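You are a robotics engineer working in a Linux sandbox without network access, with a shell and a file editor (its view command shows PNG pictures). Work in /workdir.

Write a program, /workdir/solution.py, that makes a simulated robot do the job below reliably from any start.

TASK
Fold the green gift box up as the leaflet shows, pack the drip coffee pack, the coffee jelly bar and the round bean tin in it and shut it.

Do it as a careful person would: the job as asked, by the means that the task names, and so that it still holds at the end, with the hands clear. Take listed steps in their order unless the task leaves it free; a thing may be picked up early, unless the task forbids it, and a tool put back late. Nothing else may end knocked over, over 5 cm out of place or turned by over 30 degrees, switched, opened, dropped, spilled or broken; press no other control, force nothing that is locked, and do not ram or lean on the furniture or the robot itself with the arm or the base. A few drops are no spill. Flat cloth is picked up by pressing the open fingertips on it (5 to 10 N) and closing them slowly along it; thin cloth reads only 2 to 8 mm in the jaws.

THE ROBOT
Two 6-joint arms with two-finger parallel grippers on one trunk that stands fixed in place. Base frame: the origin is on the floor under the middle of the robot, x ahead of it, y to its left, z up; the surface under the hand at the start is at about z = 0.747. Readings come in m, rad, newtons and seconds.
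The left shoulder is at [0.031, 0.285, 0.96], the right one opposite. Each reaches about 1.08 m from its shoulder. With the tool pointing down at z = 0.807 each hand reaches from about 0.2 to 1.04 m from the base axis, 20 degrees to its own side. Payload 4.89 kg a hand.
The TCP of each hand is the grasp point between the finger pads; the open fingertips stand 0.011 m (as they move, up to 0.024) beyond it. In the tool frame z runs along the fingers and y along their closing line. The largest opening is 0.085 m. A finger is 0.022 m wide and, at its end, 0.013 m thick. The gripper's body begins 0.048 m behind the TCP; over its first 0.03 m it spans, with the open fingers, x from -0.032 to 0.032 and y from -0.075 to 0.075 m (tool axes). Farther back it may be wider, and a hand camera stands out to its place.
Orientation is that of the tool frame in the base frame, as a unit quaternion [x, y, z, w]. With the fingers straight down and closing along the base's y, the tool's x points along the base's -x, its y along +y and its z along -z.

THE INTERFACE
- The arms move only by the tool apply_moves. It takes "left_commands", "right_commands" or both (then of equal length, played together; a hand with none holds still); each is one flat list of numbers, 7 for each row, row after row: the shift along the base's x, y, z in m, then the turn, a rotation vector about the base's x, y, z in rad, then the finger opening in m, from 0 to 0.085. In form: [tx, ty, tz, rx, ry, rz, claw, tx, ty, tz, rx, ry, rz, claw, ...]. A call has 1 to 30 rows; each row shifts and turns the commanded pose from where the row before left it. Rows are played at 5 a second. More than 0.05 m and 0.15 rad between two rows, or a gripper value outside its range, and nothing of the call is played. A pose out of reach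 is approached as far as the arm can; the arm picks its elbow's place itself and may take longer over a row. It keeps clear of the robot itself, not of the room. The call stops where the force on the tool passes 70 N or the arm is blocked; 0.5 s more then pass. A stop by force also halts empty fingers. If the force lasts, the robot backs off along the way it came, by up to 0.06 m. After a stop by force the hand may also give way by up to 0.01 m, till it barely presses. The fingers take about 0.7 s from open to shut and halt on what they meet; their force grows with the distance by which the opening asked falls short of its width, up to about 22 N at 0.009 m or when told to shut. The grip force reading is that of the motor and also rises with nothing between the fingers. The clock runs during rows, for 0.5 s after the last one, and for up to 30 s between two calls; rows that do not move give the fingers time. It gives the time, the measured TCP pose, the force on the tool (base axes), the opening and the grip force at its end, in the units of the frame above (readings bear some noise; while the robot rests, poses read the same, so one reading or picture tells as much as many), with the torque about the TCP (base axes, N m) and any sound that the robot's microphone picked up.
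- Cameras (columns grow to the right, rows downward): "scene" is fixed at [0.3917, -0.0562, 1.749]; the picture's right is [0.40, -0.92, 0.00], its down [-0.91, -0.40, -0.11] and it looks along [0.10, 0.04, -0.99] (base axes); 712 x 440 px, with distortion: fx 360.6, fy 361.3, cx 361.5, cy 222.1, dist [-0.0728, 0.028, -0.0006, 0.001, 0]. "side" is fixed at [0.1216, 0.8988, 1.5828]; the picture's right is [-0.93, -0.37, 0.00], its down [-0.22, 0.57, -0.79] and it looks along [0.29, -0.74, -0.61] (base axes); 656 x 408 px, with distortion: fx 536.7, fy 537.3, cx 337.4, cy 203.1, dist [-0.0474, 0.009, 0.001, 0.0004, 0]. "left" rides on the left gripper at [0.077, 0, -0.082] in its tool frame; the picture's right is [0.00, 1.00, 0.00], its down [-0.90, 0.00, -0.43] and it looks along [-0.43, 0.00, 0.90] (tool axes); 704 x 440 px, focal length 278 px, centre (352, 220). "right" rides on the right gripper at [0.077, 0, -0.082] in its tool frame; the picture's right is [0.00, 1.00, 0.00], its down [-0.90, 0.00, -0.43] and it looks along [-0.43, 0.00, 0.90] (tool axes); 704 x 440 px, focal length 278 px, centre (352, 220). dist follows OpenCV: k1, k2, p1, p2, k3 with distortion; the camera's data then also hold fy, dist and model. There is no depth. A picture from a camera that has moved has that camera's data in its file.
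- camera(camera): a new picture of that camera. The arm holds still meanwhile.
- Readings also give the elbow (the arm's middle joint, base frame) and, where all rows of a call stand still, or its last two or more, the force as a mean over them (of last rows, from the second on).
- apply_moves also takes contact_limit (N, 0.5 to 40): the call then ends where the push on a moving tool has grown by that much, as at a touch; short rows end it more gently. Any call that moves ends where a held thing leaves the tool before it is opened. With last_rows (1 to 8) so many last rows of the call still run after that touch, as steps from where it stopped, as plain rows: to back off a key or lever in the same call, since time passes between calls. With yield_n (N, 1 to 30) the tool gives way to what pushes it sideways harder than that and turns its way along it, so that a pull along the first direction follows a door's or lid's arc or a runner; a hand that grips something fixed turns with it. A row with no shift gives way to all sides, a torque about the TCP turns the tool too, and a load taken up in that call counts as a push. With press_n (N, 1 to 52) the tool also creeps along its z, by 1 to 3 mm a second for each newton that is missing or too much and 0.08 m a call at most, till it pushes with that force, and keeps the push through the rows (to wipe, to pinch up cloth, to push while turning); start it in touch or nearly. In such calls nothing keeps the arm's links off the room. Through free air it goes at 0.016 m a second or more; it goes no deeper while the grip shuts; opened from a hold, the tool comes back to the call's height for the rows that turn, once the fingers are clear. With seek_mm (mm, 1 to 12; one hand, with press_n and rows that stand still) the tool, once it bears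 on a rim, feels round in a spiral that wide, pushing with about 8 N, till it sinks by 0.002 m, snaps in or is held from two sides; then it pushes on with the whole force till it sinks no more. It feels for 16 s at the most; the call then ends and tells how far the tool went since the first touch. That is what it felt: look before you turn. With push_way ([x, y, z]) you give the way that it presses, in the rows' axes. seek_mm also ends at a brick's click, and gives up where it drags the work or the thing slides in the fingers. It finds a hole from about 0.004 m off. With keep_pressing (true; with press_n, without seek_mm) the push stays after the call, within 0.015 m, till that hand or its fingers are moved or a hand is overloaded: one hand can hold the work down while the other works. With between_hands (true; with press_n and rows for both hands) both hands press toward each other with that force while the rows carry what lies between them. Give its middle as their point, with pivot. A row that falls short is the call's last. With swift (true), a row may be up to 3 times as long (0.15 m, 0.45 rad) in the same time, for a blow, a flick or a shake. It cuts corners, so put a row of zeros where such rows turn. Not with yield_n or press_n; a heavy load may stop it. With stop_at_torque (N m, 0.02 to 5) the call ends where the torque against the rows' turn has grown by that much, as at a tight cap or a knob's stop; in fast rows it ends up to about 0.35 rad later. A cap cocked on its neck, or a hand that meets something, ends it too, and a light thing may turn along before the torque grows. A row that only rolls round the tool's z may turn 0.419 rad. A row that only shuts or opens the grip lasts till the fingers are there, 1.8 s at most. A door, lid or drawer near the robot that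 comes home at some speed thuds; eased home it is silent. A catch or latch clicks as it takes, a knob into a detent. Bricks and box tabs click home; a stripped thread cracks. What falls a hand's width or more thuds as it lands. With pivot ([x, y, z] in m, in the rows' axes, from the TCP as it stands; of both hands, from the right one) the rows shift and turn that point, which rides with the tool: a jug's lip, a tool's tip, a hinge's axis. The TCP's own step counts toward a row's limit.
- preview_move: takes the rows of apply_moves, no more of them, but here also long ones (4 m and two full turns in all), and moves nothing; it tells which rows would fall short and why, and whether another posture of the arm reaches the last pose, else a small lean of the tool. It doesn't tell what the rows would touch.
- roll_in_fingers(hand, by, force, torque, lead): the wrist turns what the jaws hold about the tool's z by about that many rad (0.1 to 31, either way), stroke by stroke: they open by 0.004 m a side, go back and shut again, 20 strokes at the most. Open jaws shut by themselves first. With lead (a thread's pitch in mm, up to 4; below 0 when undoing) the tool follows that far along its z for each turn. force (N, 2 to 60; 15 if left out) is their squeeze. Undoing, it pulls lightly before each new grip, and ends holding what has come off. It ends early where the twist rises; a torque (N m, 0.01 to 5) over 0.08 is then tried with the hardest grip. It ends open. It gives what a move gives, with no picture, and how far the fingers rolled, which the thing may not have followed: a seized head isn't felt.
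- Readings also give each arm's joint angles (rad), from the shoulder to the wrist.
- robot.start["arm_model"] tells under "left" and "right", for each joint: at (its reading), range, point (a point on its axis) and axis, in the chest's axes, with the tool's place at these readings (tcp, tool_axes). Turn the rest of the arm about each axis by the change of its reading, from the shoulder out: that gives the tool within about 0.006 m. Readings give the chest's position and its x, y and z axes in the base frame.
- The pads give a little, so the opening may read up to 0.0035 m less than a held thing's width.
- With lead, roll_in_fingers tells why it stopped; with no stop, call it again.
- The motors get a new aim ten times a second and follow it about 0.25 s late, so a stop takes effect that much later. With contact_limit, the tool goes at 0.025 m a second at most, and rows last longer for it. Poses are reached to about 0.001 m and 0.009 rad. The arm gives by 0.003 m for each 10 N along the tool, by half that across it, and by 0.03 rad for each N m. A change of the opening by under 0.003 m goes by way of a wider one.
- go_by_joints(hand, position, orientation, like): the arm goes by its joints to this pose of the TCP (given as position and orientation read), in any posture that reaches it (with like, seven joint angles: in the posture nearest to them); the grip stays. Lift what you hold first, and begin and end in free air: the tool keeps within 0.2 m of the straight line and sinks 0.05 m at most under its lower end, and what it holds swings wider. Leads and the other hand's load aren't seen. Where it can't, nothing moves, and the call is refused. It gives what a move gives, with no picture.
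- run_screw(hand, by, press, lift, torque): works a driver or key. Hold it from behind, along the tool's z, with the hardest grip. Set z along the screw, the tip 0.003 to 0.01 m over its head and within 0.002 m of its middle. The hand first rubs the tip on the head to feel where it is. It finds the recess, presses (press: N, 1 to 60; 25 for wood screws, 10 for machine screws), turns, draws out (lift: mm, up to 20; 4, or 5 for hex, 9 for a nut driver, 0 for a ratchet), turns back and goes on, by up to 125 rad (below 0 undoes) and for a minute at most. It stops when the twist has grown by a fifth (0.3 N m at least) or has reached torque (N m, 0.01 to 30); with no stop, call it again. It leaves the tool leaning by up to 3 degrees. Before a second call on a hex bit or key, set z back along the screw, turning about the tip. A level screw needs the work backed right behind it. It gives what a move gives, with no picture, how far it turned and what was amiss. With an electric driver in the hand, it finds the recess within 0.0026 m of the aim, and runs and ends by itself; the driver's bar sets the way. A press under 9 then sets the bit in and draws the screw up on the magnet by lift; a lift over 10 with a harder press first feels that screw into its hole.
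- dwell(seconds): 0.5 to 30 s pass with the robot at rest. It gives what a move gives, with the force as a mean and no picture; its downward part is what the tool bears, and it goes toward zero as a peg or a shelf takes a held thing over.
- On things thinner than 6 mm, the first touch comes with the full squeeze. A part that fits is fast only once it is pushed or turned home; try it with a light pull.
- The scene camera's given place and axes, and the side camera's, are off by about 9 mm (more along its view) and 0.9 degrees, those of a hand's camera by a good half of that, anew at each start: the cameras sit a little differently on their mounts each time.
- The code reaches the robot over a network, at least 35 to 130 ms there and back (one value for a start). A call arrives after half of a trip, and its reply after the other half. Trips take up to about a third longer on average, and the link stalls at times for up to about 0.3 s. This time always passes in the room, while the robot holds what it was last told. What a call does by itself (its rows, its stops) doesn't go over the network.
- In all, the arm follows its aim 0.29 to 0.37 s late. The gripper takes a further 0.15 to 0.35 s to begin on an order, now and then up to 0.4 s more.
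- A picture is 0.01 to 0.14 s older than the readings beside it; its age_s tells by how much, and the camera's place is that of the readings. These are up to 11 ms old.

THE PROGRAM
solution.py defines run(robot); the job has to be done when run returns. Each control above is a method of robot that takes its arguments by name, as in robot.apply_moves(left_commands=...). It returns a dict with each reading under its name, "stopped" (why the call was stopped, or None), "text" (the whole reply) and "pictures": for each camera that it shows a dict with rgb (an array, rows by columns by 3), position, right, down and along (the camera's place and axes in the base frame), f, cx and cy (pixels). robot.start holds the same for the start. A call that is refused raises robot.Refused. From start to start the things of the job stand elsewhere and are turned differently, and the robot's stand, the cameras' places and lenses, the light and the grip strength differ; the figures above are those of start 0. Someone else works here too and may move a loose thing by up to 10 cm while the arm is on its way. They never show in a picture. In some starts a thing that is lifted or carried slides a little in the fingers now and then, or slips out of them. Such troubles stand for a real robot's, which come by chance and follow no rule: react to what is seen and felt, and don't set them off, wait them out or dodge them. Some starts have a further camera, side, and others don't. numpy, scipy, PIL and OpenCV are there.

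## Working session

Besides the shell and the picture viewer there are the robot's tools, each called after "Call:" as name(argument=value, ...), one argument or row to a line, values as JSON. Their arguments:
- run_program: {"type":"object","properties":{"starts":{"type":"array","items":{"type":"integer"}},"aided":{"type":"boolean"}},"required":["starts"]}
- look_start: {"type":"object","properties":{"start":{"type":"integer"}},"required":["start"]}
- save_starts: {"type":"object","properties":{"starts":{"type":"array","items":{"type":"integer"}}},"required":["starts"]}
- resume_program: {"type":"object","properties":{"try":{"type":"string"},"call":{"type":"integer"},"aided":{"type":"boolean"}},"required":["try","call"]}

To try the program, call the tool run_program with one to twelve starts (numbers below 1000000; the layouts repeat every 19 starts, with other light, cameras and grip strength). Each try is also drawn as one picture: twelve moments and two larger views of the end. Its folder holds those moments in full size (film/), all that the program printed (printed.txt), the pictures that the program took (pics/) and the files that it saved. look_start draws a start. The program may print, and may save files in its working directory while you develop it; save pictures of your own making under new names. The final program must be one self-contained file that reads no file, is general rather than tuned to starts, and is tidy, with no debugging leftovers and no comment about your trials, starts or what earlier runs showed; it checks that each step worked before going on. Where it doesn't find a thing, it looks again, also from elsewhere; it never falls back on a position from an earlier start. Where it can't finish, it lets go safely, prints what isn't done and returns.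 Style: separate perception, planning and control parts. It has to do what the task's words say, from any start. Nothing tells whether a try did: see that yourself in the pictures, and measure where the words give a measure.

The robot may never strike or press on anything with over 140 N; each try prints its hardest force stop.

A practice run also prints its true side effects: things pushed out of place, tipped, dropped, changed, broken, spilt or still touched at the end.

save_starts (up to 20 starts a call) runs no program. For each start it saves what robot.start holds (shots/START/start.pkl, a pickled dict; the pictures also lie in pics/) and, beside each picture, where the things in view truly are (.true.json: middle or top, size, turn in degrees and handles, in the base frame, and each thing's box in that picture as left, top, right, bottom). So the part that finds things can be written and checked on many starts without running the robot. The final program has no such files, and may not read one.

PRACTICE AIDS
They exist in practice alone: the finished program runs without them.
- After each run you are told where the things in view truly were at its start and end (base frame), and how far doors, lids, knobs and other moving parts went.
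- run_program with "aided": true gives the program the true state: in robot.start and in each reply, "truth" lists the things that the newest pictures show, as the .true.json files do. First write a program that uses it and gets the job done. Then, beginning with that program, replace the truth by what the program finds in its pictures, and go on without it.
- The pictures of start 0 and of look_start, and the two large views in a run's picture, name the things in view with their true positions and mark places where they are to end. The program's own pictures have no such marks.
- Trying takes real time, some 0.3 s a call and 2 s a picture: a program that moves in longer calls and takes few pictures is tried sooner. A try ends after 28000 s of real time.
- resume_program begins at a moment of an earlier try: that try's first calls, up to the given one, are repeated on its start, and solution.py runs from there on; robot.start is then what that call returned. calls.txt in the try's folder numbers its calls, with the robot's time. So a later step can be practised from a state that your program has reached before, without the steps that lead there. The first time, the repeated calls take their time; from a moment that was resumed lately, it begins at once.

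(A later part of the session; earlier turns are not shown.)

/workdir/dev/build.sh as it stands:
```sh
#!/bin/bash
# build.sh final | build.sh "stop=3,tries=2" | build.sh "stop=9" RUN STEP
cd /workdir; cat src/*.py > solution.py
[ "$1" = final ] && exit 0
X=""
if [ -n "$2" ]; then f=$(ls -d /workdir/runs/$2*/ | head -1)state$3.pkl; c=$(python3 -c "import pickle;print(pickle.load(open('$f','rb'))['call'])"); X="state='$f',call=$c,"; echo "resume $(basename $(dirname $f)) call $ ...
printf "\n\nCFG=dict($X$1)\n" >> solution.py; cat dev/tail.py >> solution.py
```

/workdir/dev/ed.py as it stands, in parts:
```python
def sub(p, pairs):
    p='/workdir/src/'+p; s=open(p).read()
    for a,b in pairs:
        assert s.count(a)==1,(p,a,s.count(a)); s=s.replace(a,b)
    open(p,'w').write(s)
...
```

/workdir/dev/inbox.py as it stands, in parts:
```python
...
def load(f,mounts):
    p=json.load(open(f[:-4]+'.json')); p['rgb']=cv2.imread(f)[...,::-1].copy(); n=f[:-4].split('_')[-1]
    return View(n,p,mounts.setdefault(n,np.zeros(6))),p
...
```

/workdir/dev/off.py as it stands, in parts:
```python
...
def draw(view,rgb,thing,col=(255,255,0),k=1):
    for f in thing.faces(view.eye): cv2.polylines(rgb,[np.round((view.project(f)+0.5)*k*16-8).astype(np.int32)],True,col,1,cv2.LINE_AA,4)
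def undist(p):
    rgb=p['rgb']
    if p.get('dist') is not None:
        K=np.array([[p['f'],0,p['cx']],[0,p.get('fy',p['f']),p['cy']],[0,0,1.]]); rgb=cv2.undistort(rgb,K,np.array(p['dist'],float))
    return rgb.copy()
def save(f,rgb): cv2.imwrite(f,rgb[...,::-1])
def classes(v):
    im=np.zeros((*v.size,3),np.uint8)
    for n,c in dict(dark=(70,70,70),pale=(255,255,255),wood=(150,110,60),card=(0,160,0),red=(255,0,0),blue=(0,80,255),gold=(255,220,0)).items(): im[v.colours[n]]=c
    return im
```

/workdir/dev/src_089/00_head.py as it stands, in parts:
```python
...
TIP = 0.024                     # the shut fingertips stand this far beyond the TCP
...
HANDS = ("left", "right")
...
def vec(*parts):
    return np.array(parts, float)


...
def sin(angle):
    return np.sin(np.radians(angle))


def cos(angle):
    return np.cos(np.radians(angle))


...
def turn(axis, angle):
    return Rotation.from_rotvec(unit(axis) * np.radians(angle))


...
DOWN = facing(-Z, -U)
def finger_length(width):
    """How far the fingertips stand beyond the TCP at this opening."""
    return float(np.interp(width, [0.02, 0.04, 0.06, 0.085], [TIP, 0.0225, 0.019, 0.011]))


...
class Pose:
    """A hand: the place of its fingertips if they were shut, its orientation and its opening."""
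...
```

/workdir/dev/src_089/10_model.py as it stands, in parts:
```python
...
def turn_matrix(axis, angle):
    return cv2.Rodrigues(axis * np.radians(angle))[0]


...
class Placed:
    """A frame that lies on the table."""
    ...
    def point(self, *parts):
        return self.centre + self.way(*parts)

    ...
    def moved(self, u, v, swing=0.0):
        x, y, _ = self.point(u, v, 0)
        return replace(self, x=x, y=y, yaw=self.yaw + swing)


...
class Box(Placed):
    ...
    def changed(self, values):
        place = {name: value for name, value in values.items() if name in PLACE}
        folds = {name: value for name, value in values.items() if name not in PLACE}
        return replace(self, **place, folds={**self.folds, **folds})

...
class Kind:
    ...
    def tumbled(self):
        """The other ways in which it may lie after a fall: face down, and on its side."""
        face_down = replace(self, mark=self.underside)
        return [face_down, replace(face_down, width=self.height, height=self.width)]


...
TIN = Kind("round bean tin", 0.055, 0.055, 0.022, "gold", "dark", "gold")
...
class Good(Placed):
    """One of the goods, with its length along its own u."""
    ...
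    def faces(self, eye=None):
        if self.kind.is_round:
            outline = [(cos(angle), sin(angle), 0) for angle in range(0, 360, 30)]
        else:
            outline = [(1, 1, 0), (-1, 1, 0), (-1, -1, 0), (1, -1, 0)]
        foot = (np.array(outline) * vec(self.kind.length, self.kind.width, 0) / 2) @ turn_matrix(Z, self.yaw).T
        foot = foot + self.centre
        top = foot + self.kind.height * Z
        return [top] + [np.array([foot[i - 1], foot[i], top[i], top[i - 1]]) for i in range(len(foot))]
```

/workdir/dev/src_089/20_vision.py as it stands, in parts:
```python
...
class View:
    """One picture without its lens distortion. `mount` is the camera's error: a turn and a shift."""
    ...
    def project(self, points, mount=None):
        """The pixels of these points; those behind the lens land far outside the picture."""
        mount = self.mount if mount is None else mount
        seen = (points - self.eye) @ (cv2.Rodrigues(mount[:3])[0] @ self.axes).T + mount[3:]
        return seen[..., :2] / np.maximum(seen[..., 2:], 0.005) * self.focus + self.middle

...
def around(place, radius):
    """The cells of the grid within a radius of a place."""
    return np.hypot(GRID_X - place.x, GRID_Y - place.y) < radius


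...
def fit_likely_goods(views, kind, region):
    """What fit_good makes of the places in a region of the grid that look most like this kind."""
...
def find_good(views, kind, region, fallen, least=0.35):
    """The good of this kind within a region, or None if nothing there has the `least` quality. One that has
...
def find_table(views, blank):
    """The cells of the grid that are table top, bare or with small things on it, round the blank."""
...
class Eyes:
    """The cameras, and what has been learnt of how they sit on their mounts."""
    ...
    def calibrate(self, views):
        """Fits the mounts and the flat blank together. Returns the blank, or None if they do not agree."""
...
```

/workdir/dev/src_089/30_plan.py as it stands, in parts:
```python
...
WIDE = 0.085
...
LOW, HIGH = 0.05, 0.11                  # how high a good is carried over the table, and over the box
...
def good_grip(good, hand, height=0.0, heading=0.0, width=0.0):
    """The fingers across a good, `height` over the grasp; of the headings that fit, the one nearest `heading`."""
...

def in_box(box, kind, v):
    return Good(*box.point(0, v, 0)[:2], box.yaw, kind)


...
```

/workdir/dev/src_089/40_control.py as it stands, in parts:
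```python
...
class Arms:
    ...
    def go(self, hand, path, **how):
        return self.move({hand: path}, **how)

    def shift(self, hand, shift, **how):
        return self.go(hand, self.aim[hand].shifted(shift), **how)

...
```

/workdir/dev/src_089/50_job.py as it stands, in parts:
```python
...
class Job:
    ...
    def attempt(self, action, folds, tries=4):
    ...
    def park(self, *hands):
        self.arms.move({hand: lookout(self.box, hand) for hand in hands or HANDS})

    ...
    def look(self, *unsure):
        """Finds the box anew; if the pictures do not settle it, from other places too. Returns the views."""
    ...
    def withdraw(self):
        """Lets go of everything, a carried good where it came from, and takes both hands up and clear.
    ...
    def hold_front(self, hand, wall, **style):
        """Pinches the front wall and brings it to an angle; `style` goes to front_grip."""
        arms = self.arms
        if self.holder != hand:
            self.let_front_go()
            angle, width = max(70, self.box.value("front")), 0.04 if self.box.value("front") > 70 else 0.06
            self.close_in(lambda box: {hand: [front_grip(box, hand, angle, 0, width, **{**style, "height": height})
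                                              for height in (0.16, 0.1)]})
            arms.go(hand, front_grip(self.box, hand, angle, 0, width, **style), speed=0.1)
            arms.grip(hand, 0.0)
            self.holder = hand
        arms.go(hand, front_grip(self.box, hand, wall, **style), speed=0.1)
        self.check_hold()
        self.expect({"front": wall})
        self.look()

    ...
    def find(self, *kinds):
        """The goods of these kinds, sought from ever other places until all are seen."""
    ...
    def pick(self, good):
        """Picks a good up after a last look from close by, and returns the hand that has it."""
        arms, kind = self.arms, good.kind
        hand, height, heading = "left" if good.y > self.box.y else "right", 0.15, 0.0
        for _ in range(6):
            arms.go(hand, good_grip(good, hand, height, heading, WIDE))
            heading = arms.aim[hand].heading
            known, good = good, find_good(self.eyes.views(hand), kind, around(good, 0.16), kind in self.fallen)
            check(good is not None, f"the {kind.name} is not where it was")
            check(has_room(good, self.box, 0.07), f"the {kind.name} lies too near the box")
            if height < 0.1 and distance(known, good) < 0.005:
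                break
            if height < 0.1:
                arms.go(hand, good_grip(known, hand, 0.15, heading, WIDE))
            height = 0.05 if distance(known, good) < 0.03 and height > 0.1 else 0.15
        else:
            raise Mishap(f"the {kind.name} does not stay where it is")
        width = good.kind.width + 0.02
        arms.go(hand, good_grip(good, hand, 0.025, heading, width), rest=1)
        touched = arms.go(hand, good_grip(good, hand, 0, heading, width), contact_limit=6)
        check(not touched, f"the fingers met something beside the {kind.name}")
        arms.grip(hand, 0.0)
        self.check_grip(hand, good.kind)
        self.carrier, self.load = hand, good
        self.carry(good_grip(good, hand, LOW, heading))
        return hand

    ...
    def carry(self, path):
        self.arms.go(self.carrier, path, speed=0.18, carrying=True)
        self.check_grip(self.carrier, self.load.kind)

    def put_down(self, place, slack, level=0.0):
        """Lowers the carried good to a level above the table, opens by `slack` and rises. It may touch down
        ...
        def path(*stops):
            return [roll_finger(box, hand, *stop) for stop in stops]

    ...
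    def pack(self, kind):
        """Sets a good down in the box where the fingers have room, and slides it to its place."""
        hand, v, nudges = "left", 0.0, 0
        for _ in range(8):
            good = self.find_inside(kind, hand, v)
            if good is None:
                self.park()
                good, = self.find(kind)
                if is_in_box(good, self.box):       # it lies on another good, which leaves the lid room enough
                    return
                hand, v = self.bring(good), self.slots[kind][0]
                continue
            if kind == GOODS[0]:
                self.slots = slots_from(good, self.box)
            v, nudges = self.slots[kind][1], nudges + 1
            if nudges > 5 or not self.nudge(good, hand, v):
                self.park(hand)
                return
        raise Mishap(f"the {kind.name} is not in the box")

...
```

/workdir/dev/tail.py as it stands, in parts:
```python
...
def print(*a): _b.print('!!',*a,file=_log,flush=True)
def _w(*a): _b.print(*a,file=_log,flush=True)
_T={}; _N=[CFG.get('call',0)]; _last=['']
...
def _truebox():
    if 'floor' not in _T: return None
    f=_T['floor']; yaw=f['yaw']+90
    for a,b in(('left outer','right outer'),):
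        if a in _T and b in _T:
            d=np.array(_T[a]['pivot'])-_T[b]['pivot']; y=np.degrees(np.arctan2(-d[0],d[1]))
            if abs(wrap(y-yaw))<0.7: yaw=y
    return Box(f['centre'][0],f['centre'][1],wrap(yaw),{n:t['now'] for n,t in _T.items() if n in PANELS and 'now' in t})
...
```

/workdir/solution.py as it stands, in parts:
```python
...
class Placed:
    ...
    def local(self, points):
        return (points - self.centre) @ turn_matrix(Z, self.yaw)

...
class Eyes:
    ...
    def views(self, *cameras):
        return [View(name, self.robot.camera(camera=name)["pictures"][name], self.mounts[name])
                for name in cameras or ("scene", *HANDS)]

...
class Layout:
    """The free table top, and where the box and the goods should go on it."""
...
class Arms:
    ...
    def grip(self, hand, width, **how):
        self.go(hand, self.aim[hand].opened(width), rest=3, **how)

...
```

```bash
cd /workdir && cat > dev/t_343.py <<'E'
exec(open('/workdir/dev/off.py').read())
d='/workdir/runs/089_start343/pics/'
def P(n):
    f=glob.glob(d+f'{n:03d}_*.png')[0]; p=json.load(open(f[:-4]+'.json')); p['rgb']=cv2.imread(f)[...,::-1].copy(); p['name']=f[:-4].split('_')[-1]; return p
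class R: start={'pictures':dict.fromkeys(('scene','left','right','side'))}
if not os.path.exists('/tmp/m343.pkl'):
    e=Eyes(R); vs=[View(p['name'],p,e.mounts[p['name']]) for p in map(P,(2,3,6,8,9,12,14,15,16,17))]
    b=e.calibrate(vs); pickle.dump((e.mounts,find_table(vs,b)),open('/tmp/m343.pkl','wb'))
M,table=pickle.load(open('/tmp/m343.pkl','rb'))
def W(n):
    p=P(n); v=View(p['name'],p,M[p['name']]); v.rgb=undist(p); return v
if __name__=='__main__':
  for ns,reg in (((469,470,471),None),((473,),1),((495,496,497),None),((499,),1),((517,518,519),None),((521,),1),((523,),1)):
    vs=[W(n) for n in ns]; region=table if reg is None else around(g,0.16)
    print(ns,[v.name for v in vs])
    for k in [TIN]+TIN.tumbled():
        print('  ',k.mark,k.height,[(round(a.x*1e3),round(a.y*1e3),round(a.yaw),round(q,2)) for a,q in fit_likely_goods(vs,k,region)])
    r=find_good(vs,TIN,region,True); print('  ->',r and (round(r.x*1e3),round(r.y*1e3),round(r.yaw),r.kind.height))
    if reg is None: g=r
E
python3 dev/t_343.py
```

```text
(469, 470, 471) ['scene', 'left', 'right']
   gold 0.022 [(570, -40, -4, np.float64(0.57))]
   gold 0.022 [(570, -40, -4, np.float64(0.57))]
   gold 0.055 [(568, -46, -24, np.float64(0.46))]
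  -> (570, -40, -4, 0.022)
(473,) ['right']
   gold 0.022 [(573, -44, 6, np.float64(0.27))]
   gold 0.022 [(573, -44, 6, np.float64(0.27))]
   gold 0.055 [(574, -43, 0, np.float64(0.47))]
  -> None
(495, 496, 497) ['scene', 'left', 'right']
   gold 0.022 [(571, -37, 8, np.float64(0.51))]
   gold 0.022 [(571, -37, 8, np.float64(0.51))]
   gold 0.055 [(570, -49, -44, np.float64(0.38))]
  -> (571, -37, 8, 0.022)
(499,) ['right']
   gold 0.022 [(573, -49, 0, np.float64(0.26))]
   gold 0.022 [(573, -49, 0, np.float64(0.26))]
   gold 0.055 [(569, -45, -12, np.float64(0.44))]
  -> None
(517, 518, 519) ['scene', 'left', 'right']
   gold 0.022 [(568, -53, 4, np.float64(0.3))]
   gold 0.022 [(568, -53, 4, np.float64(0.3))]
   gold 0.055 [(568, -47, -18, np.float64(0.5))]
  -> (568, -47, -18, 0.055)
(521,) ['right']
   gold 0.022 [(575, -47, 8, np.float64(0.25))]
   gold 0.022 [(575, -47, 8, np.float64(0.25))]
   gold 0.055 [(573, -45, -7, np.float64(0.43))]
  -> None
(523,) ['right']
   gold 0.022 [(575, -46, 16, np.float64(0.31))]
   gold 0.022 [(575, -46, 16, np.float64(0.31))]
   gold 0.055 [(573, -46, -15, np.float64(0.4))]
  -> None
```

```bash
cd /workdir && for f in e7 e9; do echo "--- $f"; cat dev/$f.py; done; cat src/40_control.py; grep -n "SLOTS\|^LOW\|^HIGH\|BETWEEN\|END_U\|^WIDE" src/30_plan.py | head; cat dev/t_tumbled2.py
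```

```text
--- e7
K=JELLY
job.place_box(); job.park(); h=job.bring(job.find(K)[0])
def true(job=job,K=K):
    b=_truebox(); t=_T[K.name]; return b,Good(*t['centre'][:2],b.yaw+wrap(t['yaw']-b.yaw,180),K)
arms.go(h,over_box(job.box,0)); job.eyes.views('left','scene')
def reset(u,yaw,v,arms=arms,h=h,true=true):
    b,g=true()
    arms.go(h,[good_grip(g,h,0.08,0,0.04),good_grip(g,h,0.025,0,0.04)]); arms.go(h,good_grip(g,h,0.004,0,0.04),speed=0.1); arms.grip(h,0.0)
    s=in_box(b,JELLY,v).moved(u,0,yaw)
    arms.go(h,[good_grip(g,h,0.01),good_grip(s,h,0.01),good_grip(s,h,0.0035)],speed=0.1); arms.grip(h,0.037); arms.go(h,good_grip(s,h,0.04,0,0.037),speed=0.1)
rng=np.random.default_rng(1); SLOTS[K]=(0.014,-0.020)
for u0,y0 in CFG['trials']:
    reset(u0/1e3,y0,0.014); b,g=true(); job.box=b; l0=b.local(g.centre); err=rng.normal(1.9,1.3)
    job.push(g.moved(err/1e3,0),h); b2,g2=true(); l=b2.local(g2.centre)
    _w('TRIAL',f'err {err:.1f} u {l0[0]*1e3:.0f}->{l[0]*1e3:.0f} v {l[1]*1e3:.0f} yaw {g.yaw-b.yaw:.0f}->{g2.yaw-b2.yaw:.0f} box {distance(b,b2)*1e3:.0f}')
# wedge
SLOTS[K]=(-0.022,-0.059); reset(-0.004,0,-0.022); b,g=true()
a=b.hand((0.022,0.005,0.013),DOWN); arms.go(h,[a.shifted(0.05*Z+b.way(0,0.004,0)),a.shifted(b.way(0,0.004,0))],speed=0.08); arms.go(h,a.shifted(b.way(0,-0.012,0)),speed=0.04); arms.shift(h,0.05*Z)
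a=b.hand((0.010,0.004,0.013),DOWN); arms.go(h,[a.shifted(0.05*Z),a],speed=0.08); arms.go(h,a.shifted(b.way(0,-0.034,0)),speed=0.04); arms.shift(h,b.way(0,0.004,0)); arms.shift(h,0.1*Z)
for i in range(3):
    b,g=true(); job.box=b; l0=b.local(g.centre); job.push(g.moved(0.0015,0),h); b2,g2=true(); l=b2.local(g2.centre)
    _w('TRIAL wedge',f'u {l0[0]*1e3:.0f}->{l[0]*1e3:.0f} v {l0[1]*1e3:.0f}->{l[1]*1e3:.0f} yaw {g.yaw-b.yaw:.0f}->{g2.yaw-b2.yaw:.0f} box {distance(b,b2)*1e3:.0f} front {b2.local(g2.faces()[0])[:,0].min()*1e3:.1f}')
# held drag
b,g=true(); job.box=b; job.park()
hold=b.hand((0,0.088,0.068),leaning('left',35,12))
arms.go('left',hold.shifted(0.1*Z)); arms.hold_down('left',hold,12)
for N in (3,8):
    b,g=true(); l0=b.local(g.centre); top=b.hand((l0[0],max(l0[1],-0.05),0.0215),DOWN)
    arms.go('right',[top.shifted(0.12*Z),top.shifted(0.012*Z)]); arms.go('right',top.shifted(0.002*Z),speed=0.05); arms.press('right',N)
    arms.shift('right',b.way(0.012,0,0),speed=0.02,rest=3,press_n=N,push_way=[0,0,-1]); arms.lift_off('right',0.11*Z)
    b2,g2=true(); _w('TRIAL drag',N,f'u {l0[0]*1e3:.0f}->{b2.local(g2.centre)[0]*1e3:.0f} box {distance(b,b2)*1e3:.0f}')
arms.lift_off('left')
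--- e9
# carries on an unaided try with the state of an aided twin; CFG['at'] picks the moment
arms=job.arms; arms.aim={h:arms.measured(h).opened(min(WIDE,arms.width(h))) for h in HANDS}
_T.clear(); _note(job.eyes.robot.start); job.eyes.views(); t=_truebox(); _w('TRUE',t and (round(t.x,4),round(t.y,4),round(t.yaw,1)),{_ab(n):v['now'] for n,v in _T.items() if n in LID_PARTS+('front',)})
if CFG['at']=='clamped':
    arms.aim['left']=arms.aim['left'].opened(WING_DEPTH-0.008)
    job.box=with_lid(job.box,AJAR,**{'left wing':87,'right wing':87}); job.look('right wing'); job.fold_tuck(); job.shut_lid()
if CFG['at']=='shut':
    job.box=with_lid(job.box,90,**dict.fromkeys(LID_PARTS[2:],88)); job.look("lid","tuck","left wing","right wing")
    for i in range(3):
        try: job.press_lid_home('right')
        except Mishap as m: _w('!!',m)
# ======================================================================================
# Control
# ======================================================================================

ROW_TIME, MOST_ROWS = 0.2, 30


class Mishap(Exception):
    """A move, a grip or a look did not go as planned; the step may be tried again."""


class Arms:
    """Moves the hands through poses, and keeps track of what they were last told and what they felt."""

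    def __init__(self, robot):
        self.robot, self.reading, self.clicks = robot, robot.start, 0
        self.aim = {hand: self.measured(hand).opened(min(WIDE, self.width(hand))) for hand in HANDS}

    def measured(self, hand):
        rot = Rotation.from_quat(self.reading[f"{hand}_orientation"])
        return Pose(np.array(self.reading[f"{hand}_position"]) + rot.apply(TIP * Z), rot, self.width(hand))

    def width(self, hand):
        return max(0.0, float(self.reading[f"{hand}_width"]))

    def call(self, control, **arguments):
        try:
            self.reading = getattr(self.robot, control)(**arguments)
        except self.robot.Refused as refusal:
            raise Mishap(f"{control} was refused: {refusal}") from refusal
        self.clicks += sum(line.count("click") for line in self.reading["text"].splitlines() if "heard" in line)

    def rows(self, paths, speed, spin):
        """The paths cut into rows of poses, in step with each other and led by the present aims."""
        rows = [{hand: self.aim[hand] for hand in paths}]
        for goals in zip(*paths.values()):
            starts, goals = rows[-1], dict(zip(paths, goals))
            time = max(max(np.linalg.norm(goals[hand].tip - starts[hand].tip) / speed,
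                           np.degrees((goals[hand].rot * starts[hand].rot.inv()).magnitude()) / spin) for hand in paths)
            count = max(1, int(np.ceil(time / ROW_TIME - 1e-6)))
            rows += [{hand: starts[hand].toward(goals[hand], (i + 1) / count) for hand in paths} for i in range(count)]
        return rows

    def play(self, rows, options):
        commands = {f"{hand}_commands": [float(number) for last, row in zip(rows, rows[1:]) for number in (
            *(row[hand].tcp - last[hand].tcp), *(row[hand].rot * last[hand].rot.inv()).as_rotvec(), row[hand].width)]
            for hand in rows[0]}
        self.call("apply_moves", **commands, **options)
        stopped, fell_short = self.reading["stopped"], "out of reach" in self.reading["text"]
        for hand, pose in rows[-1].items():
            on_course = not (stopped or fell_short or "press_n" in options)
            self.aim[hand] = pose if on_course else self.measured(hand).opened(pose.width)
        if fell_short and any(np.linalg.norm(pose.tcp - self.aim[hand].tcp) > 0.004 for hand, pose in rows[-1].items()):
            raise Mishap("a pose was out of reach")
        return stopped

    def move(self, paths, speed=0.22, spin=40, rest=0, carrying=False, **options):
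        """Moves the hands, each to a pose or through a list of poses. Returns whether a touch ended the move."""
        paths = {hand: path if isinstance(path, list) else [path] for hand, path in paths.items()}
        rows = self.rows({hand: path + path[-1:] * rest for hand, path in paths.items()}, speed, spin)
        while len(rows) > 1:
            stopped = self.play(rows[:MOST_ROWS + 1], options)
            if not stopped:
                rows = rows[MOST_ROWS:]
            elif "as much as was asked" in stopped:
                return True
            elif "left the tool" in stopped and not carrying:
                # Card that slides out from between the fingers ends the call too: go on with the rest.
                played = int(re.search(r"row (\d+)", stopped).group(1))
                rest_of_rows = rows[min(played + 1, len(rows) - 1):]
                rows = self.rows({hand: [row[hand] for row in rest_of_rows] for hand in paths}, speed, spin)
            else:
                raise Mishap(stopped.split(";")[0])
        return False

    def go(self, hand, path, **how):
        return self.move({hand: path}, **how)

    def shift(self, hand, shift, **how):
        return self.go(hand, self.aim[hand].shifted(shift), **how)

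    def grip(self, hand, width, **how):
        self.go(hand, self.aim[hand].opened(width), rest=3, **how)

    def wait(self, seconds):
        self.call("dwell", seconds=seconds)

    def press(self, hand, force, keep=False, rest=6):
        """Presses straight down from where the hand is."""
        self.go(hand, self.aim[hand], rest=rest, press_n=force, push_way=[0, 0, -1], keep_pressing=keep)

    def at_level(self, hand, height):
        """The hand's present aim, taken straight up or down to a height in the base frame."""
        return self.aim[hand].shifted((height - self.aim[hand].tip[2]) * Z)

    def hold_down(self, hand, pose, force):
        """Sets a fingertip down from just above a pose and keeps it pressing."""
        self.go(hand, pose.shifted(0.012 * Z))
        self.go(hand, pose.shifted(0.002 * Z), speed=0.05)
        self.press(hand, force, keep=True)

    def lift_off(self, hand, shift=0.03 * Z):
        """Ends a press. The push lingers in the robot's own aim, so that is set anew in free air."""
        self.shift(hand, shift)
        pose = self.measured(hand).opened(self.aim[hand].width)
        self.call("go_by_joints", hand=hand, position=pose.tcp.tolist(), orientation=pose.rot.as_quat().tolist(),
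                  like=list(self.reading[f"{hand}_joint angles"]))
        self.aim[hand] = pose


5:WIDE = 0.085
204:SLOTS = {DRIP: (0.011, 0.051), JELLY: (-0.022, -0.059), TIN: (-0.009, -0.009)}
205:END_U = 0.004                           # they end nearer the back wall, since the tuck flap comes down the front one
206:LOW, HIGH = 0.05, 0.11                  # how high a good is carried over the table, and over the box
207:BETWEEN = 0.014                         # the tin is let go at this level, with the fingers just over its neighbours
252:    return {kind: (s * start, s * end) for kind, (start, end) in SLOTS.items()}
277:    u, drift = u - 0.005 - np.clip(askew / 1000, -0.007, 0.007), max(0, min(END_U - u, 0.3 * way * (end - v)))
exec(open('/workdir/dev/off.py').read())
from PIL import Image
def load(d,n,mounts):
    f=picfile(os.path.basename(d[:-1]),n); nm=os.path.basename(f).split('_')[1][:-4]; p=json.load(open(f[:-4]+'.json')); p['rgb']=np.array(Image.open(f).convert('RGB')); return View(nm,p,np.array(mounts[nm]))
def per_view(vs,g):
    out=[]
    for view in vs:
        mask=view.silhouette(g); ring=cv2.dilate(mask,np.ones((11,11)))>cv2.dilate(mask,np.ones((5,5)))
        if mask.sum()>80:
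            i,t=mask>0,view.colours['wood']|view.colours['card']; out.append('%.2f/%.2f/%.2f'%(view.colours['pale'][i].mean(),t[i].mean(),t[ring].mean()))
        else: out.append('-')
    return out
for d in sorted(glob.glob('/workdir/runs/058_*/'))[:8]+[rundir('062')]:
    last='062' in d
    sf=(rundir('058_start160') if last else d)+'state14.pkl'
    if not os.path.exists(sf): continue
    st=pickle.load(open(sf,'rb')); c=st['call']; box=Box(**st['box'])
    cams=[int(l.split()[0]) for l in open(d+'calls.txt') if 'camera' in l]
    cams=cams[-12:-9] if last else [n for n in cams if n>c][3:6]
    vs=[load(d,n,st['mounts']) for n in cams]; lay=Layout(st['table'],box)
    for k in DRIP.tumbled()[:1+last]:
        for g,q in fit_likely_goods(vs,k,st['table']):
            if q>0.45 and not is_in_box(g,box): print(d[-9:],'%.2f'%q,np.round([g.x,g.y],2),'on table %.2f'%st['table'][footprint(g,0.02)].mean(),*per_view(vs,g),flush=True)
```

```bash
cd /workdir && python3 - <<'E'
import sys; sys.path.insert(0,'dev')
from ed import sub
sub('10_model.py' if not __import__('os').path.exists('10_model.py') and False else 'src/10_model.py',[]) if False else None
E
cat dev/ed.py; sed -n 60,94p src/10_model.py; grep -n "distance(" src/*.py | cut -c1-110 | head -20; ls runs | tail -80 | grep -E "^06[2-9]|^07[01]"; for r in 068 070 071; do grep -E "DROP|SIDE|!!|== " runs/${r}*/log.txt | head -20; done
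```

```text
def sub(p, pairs):
    p='/workdir/src/'+p; s=open(p).read()
    for a,b in pairs:
        assert s.count(a)==1,(p,a,s.count(a)); s=s.replace(a,b)
    open(p,'w').write(s)
def between(p,a,b):
    s=open('/workdir/src/'+p).read(); i=s.index(a); return s[i:s.index(b,i)]
@dataclass(frozen=True)
class Placed:
    """A frame that lies on the table."""
    x: float = 0.0
    y: float = 0.0
    yaw: float = 0.0

    @property
    def centre(self):
        return vec(self.x, self.y, TABLE)

    def way(self, *parts):
        return turn_matrix(Z, self.yaw) @ vec(*parts)

    def point(self, *parts):
        return self.centre + self.way(*parts)

    def local(self, points):
        return (points - self.centre) @ turn_matrix(Z, self.yaw)

    def hand(self, point, rot, width=0.0, finger=None):
        """The pose that has the fingertips at a point of this frame: the middle between them, or
        the inner edge of the one that lies on the side `finger`."""
        tip = np.asarray(point, float)
        if finger is not None:
            closing = rot.apply(V)
            tip = tip - closing * np.sign(closing @ finger) * width / 2
        tip = tip + rot.apply(Z) * (TIP - finger_length(width))
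        return Pose(self.point(*tip), turn(Z, self.yaw) * rot, width)

    def moved(self, u, v, swing=0.0):
        x, y, _ = self.point(u, v, 0)
        return replace(self, x=x, y=y, yaw=self.yaw + swing)


src/50_job.py:13:def distance(one, other):
src/50_job.py:98:            if distance(known, self.box) < 0.007 and abs(known.yaw - self.box.yaw) < 3:
src/50_job.py:199:            if height < 0.1 and distance(known, good) < 0.005:
src/50_job.py:203:            height = 0.05 if distance(known, good) < 0.03 and height > 0.1 else 0.15
src/50_job.py:242:            good = max(in_the_way, key=lambda good: distance(good, self.box))
src/50_job.py:300:        check(distance(self.box, goal) < 0.03 and abs(self.box.yaw) < 5, "the blank did not 
src/50_job.py:437:        if distance(self.box, goal) > 0.015 or abs(self.box.yaw) > 8:
src/50_job.py:445:        check(distance(self.box, goal) < 0.02, "the box did not arrive")
067_start160
068_start160
069_start160
070_start160
071_start160
== 11 slide the box into place call 319 real 0s
== 12 pack the drip coffee pack call 319 real 0s
DROP coffee 0.057 row 5 0.046
!! Trouble: the drip coffee pack is not in the fingers.
GOOD 358 coffee (600,116,0) SIDE q0.40 e(2.1,0.3,-0)
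GOOD 370 coffee (600,117,2) SIDE q0.43 e(2.0,1.0,0)
== 13 pack the coffee jelly bar call 395 real 109s
DROP jelly 0.072 row 5 0.047
!! Trouble: the coffee jelly bar is not in the fingers.
== 14 pack the round bean tin call 468 real 218s
DROP bean 0.065 row 5 0.044
!! Trouble: the round bean tin is not in the fingers.
== 15 fold the lid's wings and tuck flap call 508 real 273s
== 16 shut the lid call 544 real 394s
!! Trouble: the lid is not shut with its tuck flap inside.
== end call 569 real 474s
== 11 slide the box into place call 319 real 0s
== 12 pack the drip coffee pack call 319 real 0s
DROP coffee 0.06 row 5 0.046
!! Trouble: the drip coffee pack is not in the fingers.
GOOD 358 coffee (600,115,0) SIDE q0.39 e(2.1,0.6,0)
== 13 pack the coffee jelly bar call 385 real 92s
DROP jelly 0.03 row 6 0.013
!! Trouble: the coffee jelly bar is not in the fingers.
GOOD 428 jelly (606,106,1) SIDE q0.52 e(2.7,-1.1,1)
== 14 pack the round bean tin call 428 real 151s
!! Trouble: the round bean tin does not go down.
!! Trouble: the round bean tin does not go down.
!! Trouble: the round bean tin does not go down.
!! Trouble: the round bean tin does not go down.
!! FAILED pack the round bean tin it failed at every try
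== 11 slide the box into place call 319 real 0s
== 12 pack the drip coffee pack call 319 real 0s
DROP coffee 0.06 row 5 0.046
!! Trouble: the drip coffee pack is not in the fingers.
== 13 pack the coffee jelly bar call 371 real 80s
DROP jelly 0.04 row 6 0.013
!! Trouble: the coffee jelly bar is not in the fingers.
GOOD 414 jelly (599,110,-2) SIDE q0.52 e(2.0,-4.0,2)
== 14 pack the round bean tin call 414 real 149s
== 15 fold the lid's wings and tuck flap call 444 real 197s
== 16 shut the lid call 480 real 319s
== end call 489 real 352s
```

```bash
cd /workdir && python3 - <<'E'
import sys; sys.path.insert(0,'dev')
from ed import sub
sub('10_model.py',[
('''        return replace(self, x=x, y=y, yaw=self.yaw + swing)

''','''        return replace(self, x=x, y=y, yaw=self.yaw + swing)


def distance(one, other):
    return float(np.hypot(one.x - other.x, one.y - other.y))

'''),
('''    @property
    def is_tall(self):''','''    @property
    def is_on_rim(self):
        return self.length == self.height

    @property
    def is_tall(self):'''),
('''        if self.kind.is_round:
            outline = [(cos(angle), sin(angle), 0) for angle in range(0, 360, 30)]
        else:
            outline = [(1, 1, 0), (-1, 1, 0), (-1, -1, 0), (1, -1, 0)]
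        foot = (np.array(outline) * vec(self.kind.length, self.kind.width, 0) / 2) @ turn_matrix(Z, self.yaw).T
        foot = foot + self.centre
        top = foot + self.kind.height * Z
''','''        kind = self.kind
        if kind.is_round or kind.is_on_rim:
            outline = [(cos(angle), sin(angle)) for angle in range(0, 360, 30)]
        else:
            outline = [(1, 1), (-1, 1), (-1, -1), (1, -1)]
        ends = np.array([[(a, end, b) if kind.is_on_rim else (a, b, end) for a, b in outline] for end in (1, -1)])
        ends = (ends + Z) * vec(kind.length, kind.width, kind.height) / 2
        top, foot = ends @ turn_matrix(Z, self.yaw).T + self.centre
'''),
])
sub('50_job.py',[
('''def distance(one, other):
    return float(np.hypot(one.x - other.x, one.y - other.y))


''',''),
('''        """Picks a good up after a last look from close by, and returns the hand that has it."""''',
 '''        """Picks a good up after a last look from close by, and returns the hand that has it. One that stands on
        its edge is laid flat first."""'''),
('''        for _ in range(6):
            arms.go(hand, good_grip(good, hand, height, heading, WIDE))''','''        for _ in range(8):
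            arms.go(hand, good_grip(good, hand, height, heading, WIDE))'''),
('''            if height < 0.1 and distance(known, good) < 0.005:
                break
''','''            if height < 0.1 and distance(known, good) < 0.005:
                if not good.kind.is_tall:
                    break
                arms.go(hand, tipping(good, hand, heading, self.box, self.layout.table), speed=0.05)
'''),
])
sub('30_plan.py',[
('''def in_box(box, kind, v):''','''def tipping(good, hand, heading, box, table):
    """The shut fingertips' way against the top of a tall good on the table, toward the side with more room."""
    def room(way):
        flat = good.moved(0, way * 0.04)
        return table[around(flat, 0.05)].all(), distance(flat, box)

    way = max((1, -1), key=room)
    return [good_grip(good.moved(0, way * v), hand, height, heading)
            for v, height in ((-0.035, 0.04), (-0.035, 0.007), (0.008, 0.007), (0.008, 0.04))]


def in_box(box, kind, v):'''),
])
E
python3 dev/t_343.py
cat > /tmp/v.py <<'E'
__name__='x'
exec(open('/workdir/dev/t_343.py').read())
ims=[]
for n in (471,473,499,519,521,523):
    v=W(n); g,q=max(fit_likely_goods([v],TIN.tumbled()[1],around(Placed(.57,-.045),.1)),key=lambda p:p[1])
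    c=v.project(g.centre+0.027*Z).astype(int); s=np.s_[max(c[1]-45,0)*4:(max(c[1]-45,0)+90)*4,(c[0]-40)*4:(c[0]+40)*4]
    a=cv2.resize(v.rgb,None,fx=4,fy=4); b=cv2.resize(classes(v),None,fx=4,fy=4,interpolation=0); draw(v,a,g,(0,255,255),4)
    ims.append(np.vstack([a[s],b[s]])); print(n,round(q,2),round(g.x,4),round(g.y,4),g.yaw)
save('/workdir/dev/m.png',np.hstack(ims))
E
python3 /tmp/v.py
```

```text
(469, 470, 471) ['scene', 'left', 'right']
   gold 0.022 [(570, -40, -4, np.float64(0.57))]
   gold 0.022 [(570, -40, -4, np.float64(0.57))]
   gold 0.055 [(566, -47, 16, np.float64(0.62))]
  -> (566, -47, 16, 0.055)
(473,) ['right']
   gold 0.022 [(573, -44, 6, np.float64(0.27))]
   gold 0.022 [(573, -44, 6, np.float64(0.27))]
   gold 0.055 [(569, -44, -5, np.float64(0.73))]
  -> (569, -44, -5, 0.055)
(495, 496, 497) ['scene', 'left', 'right']
   gold 0.022 [(571, -37, 8, np.float64(0.51))]
   gold 0.022 [(571, -37, 8, np.float64(0.51))]
   gold 0.055 [(568, -48, -7, np.float64(0.6))]
  -> (568, -48, -7, 0.055)
(499,) ['right']
   gold 0.022 [(573, -49, 0, np.float64(0.26))]
   gold 0.022 [(573, -49, 0, np.float64(0.26))]
   gold 0.055 [(569, -44, -6, np.float64(0.73))]
  -> (569, -44, -6, 0.055)
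(517, 518, 519) ['scene', 'left', 'right']
   gold 0.022 [(568, -53, 4, np.float64(0.3))]
   gold 0.022 [(568, -53, 4, np.float64(0.3))]
   gold 0.055 [(570, -46, -10, np.float64(0.7))]
  -> (570, -46, -10, 0.055)
(521,) ['right']
   gold 0.022 [(575, -47, 8, np.float64(0.25))]
   gold 0.022 [(575, -47, 8, np.float64(0.25))]
   gold 0.055 [(569, -45, -6, np.float64(0.66))]
  -> (569, -45, -6, 0.055)
(523,) ['right']
   gold 0.022 [(575, -46, 16, np.float64(0.31))]
   gold 0.022 [(575, -46, 16, np.float64(0.31))]
   gold 0.055 [(569, -45, -10, np.float64(0.75))]
  -> (569, -45, -10, 0.055)
471 0.68 0.5675 -0.0471 -1.5
473 0.73 0.5689 -0.0444 -5.0
499 0.73 0.5689 -0.0441 -6.5
519 0.7 0.5705 -0.046 -11.25
521 0.66 0.5692 -0.0453 -6.0
523 0.75 0.5691 -0.0447 -9.75
```

View /workdir/dev/m.png

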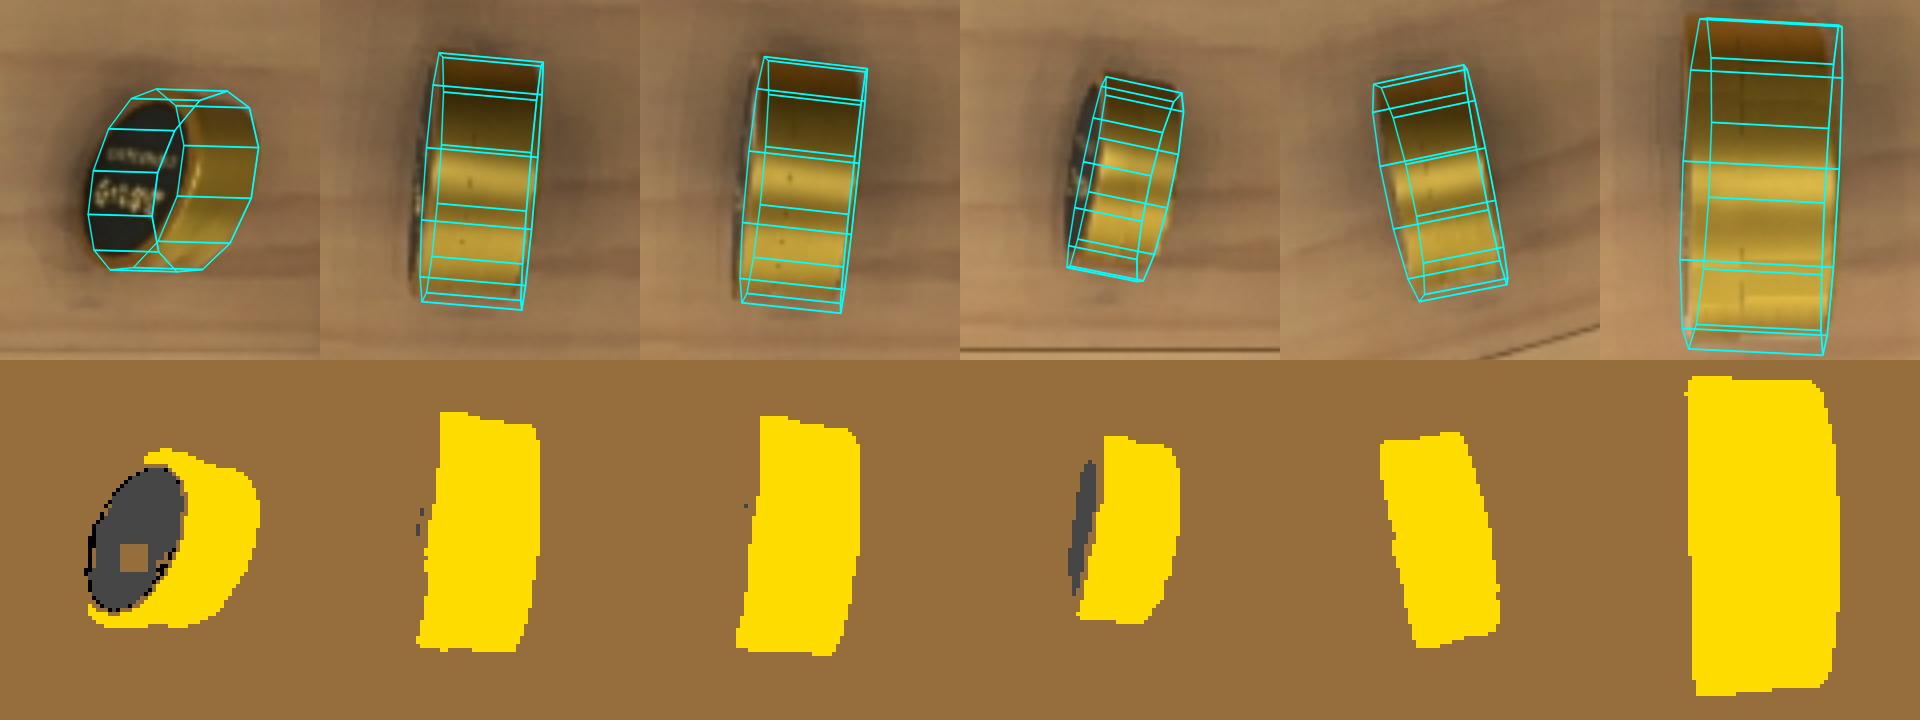

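```bash
cd /workdir && python3 - <<'E'
import sys; sys.path.insert(0,'dev')
from ed import sub
sub('50_job.py',[
('''                arms.go(hand, tipping(''','''                arms.grip(hand, 0.0)
                arms.go(hand, tipping('''),
])
E
cp /tmp/m343.pkl dev/m343.pkl
cat > dev/e11.py <<'E'
# carries on 089_343 with the tin on its rim
M,table=_pk.load(open('/workdir/dev/m343.pkl','rb')); job.eyes.mounts=M
job.eyes.views(); t=_truebox(); _w('TRUE',t,_T.get(TIN.name))
job.box=t; job.layout=Layout(table,Placed(0,t.y)); job.fallen.add(TIN); job.park(); job.look()
job.attempt(partial(job.pack,TIN),())
job.eyes.views(); _w('END',_T.get(TIN.name),_truebox().local(np.array(_T[TIN.name]['centre'])))
E
: > log.txt; dev/build.sh "exp='e11',call=465"; python3 -c "import ast;ast.parse(open('solution.py').read())"
```

```text
(no output)
```

Call:
resume_program(
  try="089_start343",
  call=465,
  aided=true,
)

```text
start 343: the program ran to its end; ended at 656 s after 15 calls; force stops 0; side effects: none; picture: runs/090_start343/film.png
truly, at the start (base frame, m): green gift box middle [0.687, -0.023, 0.748], turned -108.0 degrees; drip coffee pack middle [0.653, 0.31, 0.758], turned 94.0 degrees; green gift box inside top [0.691, -0.024, 0.749], turned -108.0 degrees; coffee jelly bar middle [0.779, 0.296, 0.757], turned -14.0 degrees; round bean tin middle [0.582, -0.368, 0.758], turned -103.0 degrees; green gift box right inner wall middle [0.628, -0.205, 0.748], turned to 0.0 degrees (shut 90.0, open 0.0); green gift box right wall top middle [0.639, -0.173, 0.748], turned to 0.0 degrees (shut 90.0, open 0.0); green gift box right outer wall middle [0.649, -0.14, 0.748], turned to -0.0 degrees (shut 90.0, open 0.0); green gift box right front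 ear middle [0.57, -0.104, 0.748], turned to -0.0 degrees (shut 90.0, open 0.0); green gift box right back ear middle [0.735, -0.158, 0.748], turned to 0.0 degrees (shut 90.0, open 0.0); green gift box right lid wing middle [0.822, -0.179, 0.748], turned to 0.0 degrees (shut 90.0, open 0.0); green gift box front wall middle [0.604, 0.004, 0.748], turned to 0.0 degrees (shut 90.0, open 0.0); green gift box back wall middle [0.771, -0.05, 0.748], turned to -0.0 degrees (shut 90.0, open 0.0); green gift box lid middle [0.854, -0.077, 0.748], turned to -0.0 degrees (shut 90.0, open 0.0); green gift box left front ear middle [0.64, 0.111, 0.748], turned to -0.0 degrees (shut 90.0, open 0.0); green gift box left outer wall middle [0.725, 0.094, 0.748], turned to -0.0 degrees (shut 90.0, open 0.0)
truly, at the end (base frame, m): green gift box middle [0.593, 0.165, 0.748], turned -88.0 degrees; drip coffee pack middle [0.595, 0.218, 0.76], turned -178.0 degrees; green gift box inside top [0.597, 0.165, 0.749], turned -88.0 degrees; coffee jelly bar middle [0.598, 0.104, 0.759], turned 2.0 degrees; round bean tin middle [0.599, -0.142, 0.758], turned -80.0 degrees; green gift box left lid wing middle [0.654, 0.274, 0.868], turned to 0.2 degrees (shut 90.0, open 0.0); green gift box right lid wing middle [0.661, 0.061, 0.868], turned to -0.7 degrees (shut 90.0, open 0.0); green gift box tuck flap middle [0.663, 0.168, 0.95], turned to 0.2 degrees (shut 90.0, open 0.0); green gift box right wall top middle [0.596, 0.077, 0.812], turned to 88.6 degrees (shut 90.0, open 0.0); green gift box left wall top middle [0.59, 0.254, 0.812], turned to 88.1 degrees (shut 90.0, open 0.0); green gift box lid middle [0.657, 0.167, 0.867], turned to -0.3 degrees (shut 90.0, open 0.0); green gift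 box left back ear middle [0.624, 0.255, 0.78], turned to 89.5 degrees (shut 90.0, open 0.0); green gift box right back ear middle [0.629, 0.078, 0.78], turned to 89.5 degrees (shut 90.0, open 0.0); green gift box right outer wall middle [0.596, 0.074, 0.78], turned to 89.6 degrees (shut 90.0, open 0.0); green gift box left outer wall middle [0.59, 0.256, 0.78], turned to 89.6 degrees (shut 90.0, open 0.0); green gift box right inner wall middle [0.596, 0.079, 0.781], turned to 90.8 degrees (shut 90.0, open 0.0)
truly, parts that move: green gift box right inner wall turns from 90 (shut) to 0 (open) degrees: 0 at the start, 0 to 93.8 on the way, 90.8 at the end; green gift box right wall top turns from 90 (shut) to 0 (open) degrees: 0 at the start, -0.3 to 103.4 on the way, 88.6 at the end; green gift box right outer wall turns from 90 (shut) to 0 (open) degrees: -0 at the start, -0.1 to 90.7 on the way, 89.6 at the end; green gift box right front ear turns from 90 (shut) to 0 (open) degrees: -0 at the start, -0 to 132.5 on the way, 89.5 at the end; green gift box right back ear turns from 90 (shut) to 0 (open) degrees: 0 at the start, 0 to 141.7 on the way, 89.5 at the end; green gift box right lid wing turns from 90 (shut) to 0 (open) degrees: 0 at the start, -9.7 to 0.2 on the way, -0.7 at the end; green gift box front wall turns from 90 (shut) to 0 (open) degrees: 0 at the start, -24.6 to 136.5 on the way, 88.9 at the end; green gift box back wall turns from 90 (shut) to 0 (open) degrees: -0 at the start, -0 to 132.5 on the way, 86.3 at the end
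```

```bash
cd /workdir && cat runs/090_start343/log.txt log.txt 2>/dev/null | cut -c1-400 | tail -40
```

```text
TRUE Box(x=0.593, y=0.165, yaw=np.float64(1.8986123706588671), folds={'left wing': 0.2, 'right wing': -0.7, 'right bridge': 88.6, 'left bridge': 88.1, 'right outer': 89.6, 'left outer': 89.6, 'right front ear': 89.5, 'left back ear': 89.5, 'right inner': 90.8, 'right back ear': 89.5, 'left inner': 91.2}) {'name': 'round bean tin', 'centre': [0.599, -0.142, 0.758], 'size': [0.055, 0.055, 0.022], 'y
  469 646s park:1210 L[0,-1,0]w85.1 R[0,0,0]w85.1 x=593 y=165 yaw=2 tilt=0 lw=0 rw=-1 rb=89 lb=88 ro=90 lo=90 rfe=90 lbe=90 ri=91 rbe=90 li=91 tu=0 cof=(595,218,13,-178,0) jel=(598,104,12,2,0) bea=(599,-142,11,-80,0)
LOOK 472 look:1228 ag0.43 d0.5 e(2.8,0.2,-0.2) 
LOOK 472 look:1228 FAR ag0.26 d0.5 e(64.1,-0.2,0.3) 
  473 649s look:1223 L[0,1,0]w85.1 R[2,0,0]w85.1 lid=0 lfe=90
LOOK 476 look:1228 ag0.42 d0.8 e(-9.4,0.1,0.1) lfe=0/90
LOOK 476 look:1228 FAR ag0.28 d0.4 e(64.6,-0.5,0.3) rfe=80/90 lfe=-3/90
  477 655s look:1223 L[0,1,0]w85.1 R[0,0,0]w85.1 
LOOK 480 look:1228 ag0.34 d1.0 e(-65.5,0.3,-0.3) lbe=81/90 rbe=80/90 lfe=0/90
LOOK 480 look:1228 FAR ag0.33 d1.0 e(-69.0,0.1,-0.2) lbe=82/90 rbe=80/90 lfe=0/90
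!! CRASH Traceback (most recent call last):
  File "solution.py", line 1907, in run
    try: exec(open('/workdir/dev/'+CFG['exp']+'.py').read(),{**globals(),'job':job,'arms':job.arms})
         ~~~~^^^^^^^^^^^^^^^^^^^^^^^^^^^^^^^^^^^^^^^^^^^^^^^^^^^^^^^^^^^^^^^^^^^^^^^^^^^^^^^^^^^^^^^
  File "<string>", line 4, in <module>
  File "solution.py", line 1232, in look
    raise Mishap("the box was not seen as it should be")
<run_path>.Mishap: the box was not seen as it should be
```

```bash
cd /workdir && cat > dev/e11.py <<'E'
# stands the tin on its rim at several headings, then lets the job pick it
M,table=_pk.load(open('/workdir/dev/m343.pkl','rb')); job.eyes.mounts=M
job.eyes.views(); t=_truebox(); t=t.changed({'front':89,'back':86,**{f'{h} {p} ear':90 for h in HANDS for p in('front','back')}})
job.box=t; job.layout=Layout(table,Placed(0,t.y)); job.fallen.add(TIN); job.park(); job.look()
def true(job=job):
    job.eyes.views('scene','right'); t=_T[TIN.name]; _w('TIN',t['centre'],t.get('tilt')); return Good(*t['centre'][:2],0,TIN)
def stand(x,y,yaw,arms=arms,job=job,true=true):
    g=true(); h='right'
    def pose(p,tilt,z,w):
        r=turn(Z,p.yaw)*turn(V,tilt)*DOWN
        return Pose(p.point(0,0,z)+r.apply(Z)*(0.002+TIP-finger_length(0.055)),r,w)
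    g=replace(g,yaw=0)
    arms.go(h,[pose(g,-40,0.1,0.075),pose(g,-40,0.04,0.075)]); arms.go(h,pose(g,-40,0.0125,0.075),speed=0.05); arms.grip(h,0.0)
    p=Placed(x,y,yaw)
    arms.go(h,[pose(g,-40,0.07,0),pose(p,50,0.07,0),pose(p,50,0.04,0)],carrying=True); arms.go(h,pose(p,50,0.027,0),contact_limit=3,carrying=True)
    arms.grip(h,0.06); arms.grip(h,0.08); arms.shift(h,0.1*Z); job.park(h); true()
for i,(x,y,yaw) in enumerate(CFG['trials']):
    stand(x,y,yaw)
    if i<len(CFG['trials'])-1:
        try:
            h=job.pick(job.find(TIN)[0]); _w('PICKED',job.load.kind.height)
            p=Good(0.6,-0.12,0,job.load.kind); job.carry(good_grip(p,h,LOW)); job.put_down(p,0.02); job.park(h)
        except Mishap as m: _w('!!',m); job.withdraw()
job.attempt(partial(job.pack,TIN),())
job.eyes.views(); _w('END',_T[TIN.name]['centre'],_T[TIN.name].get('tilt'),_truebox().local(np.array(_T[TIN.name]['centre'])))
E
: > log.txt; dev/build.sh "exp='e11',call=465,trials=[(0.6,-0.1,0),(0.58,-0.08,40),(0.6,-0.12,-50),(0.58,-0.05,85)]"
```

```text
(no output)
```

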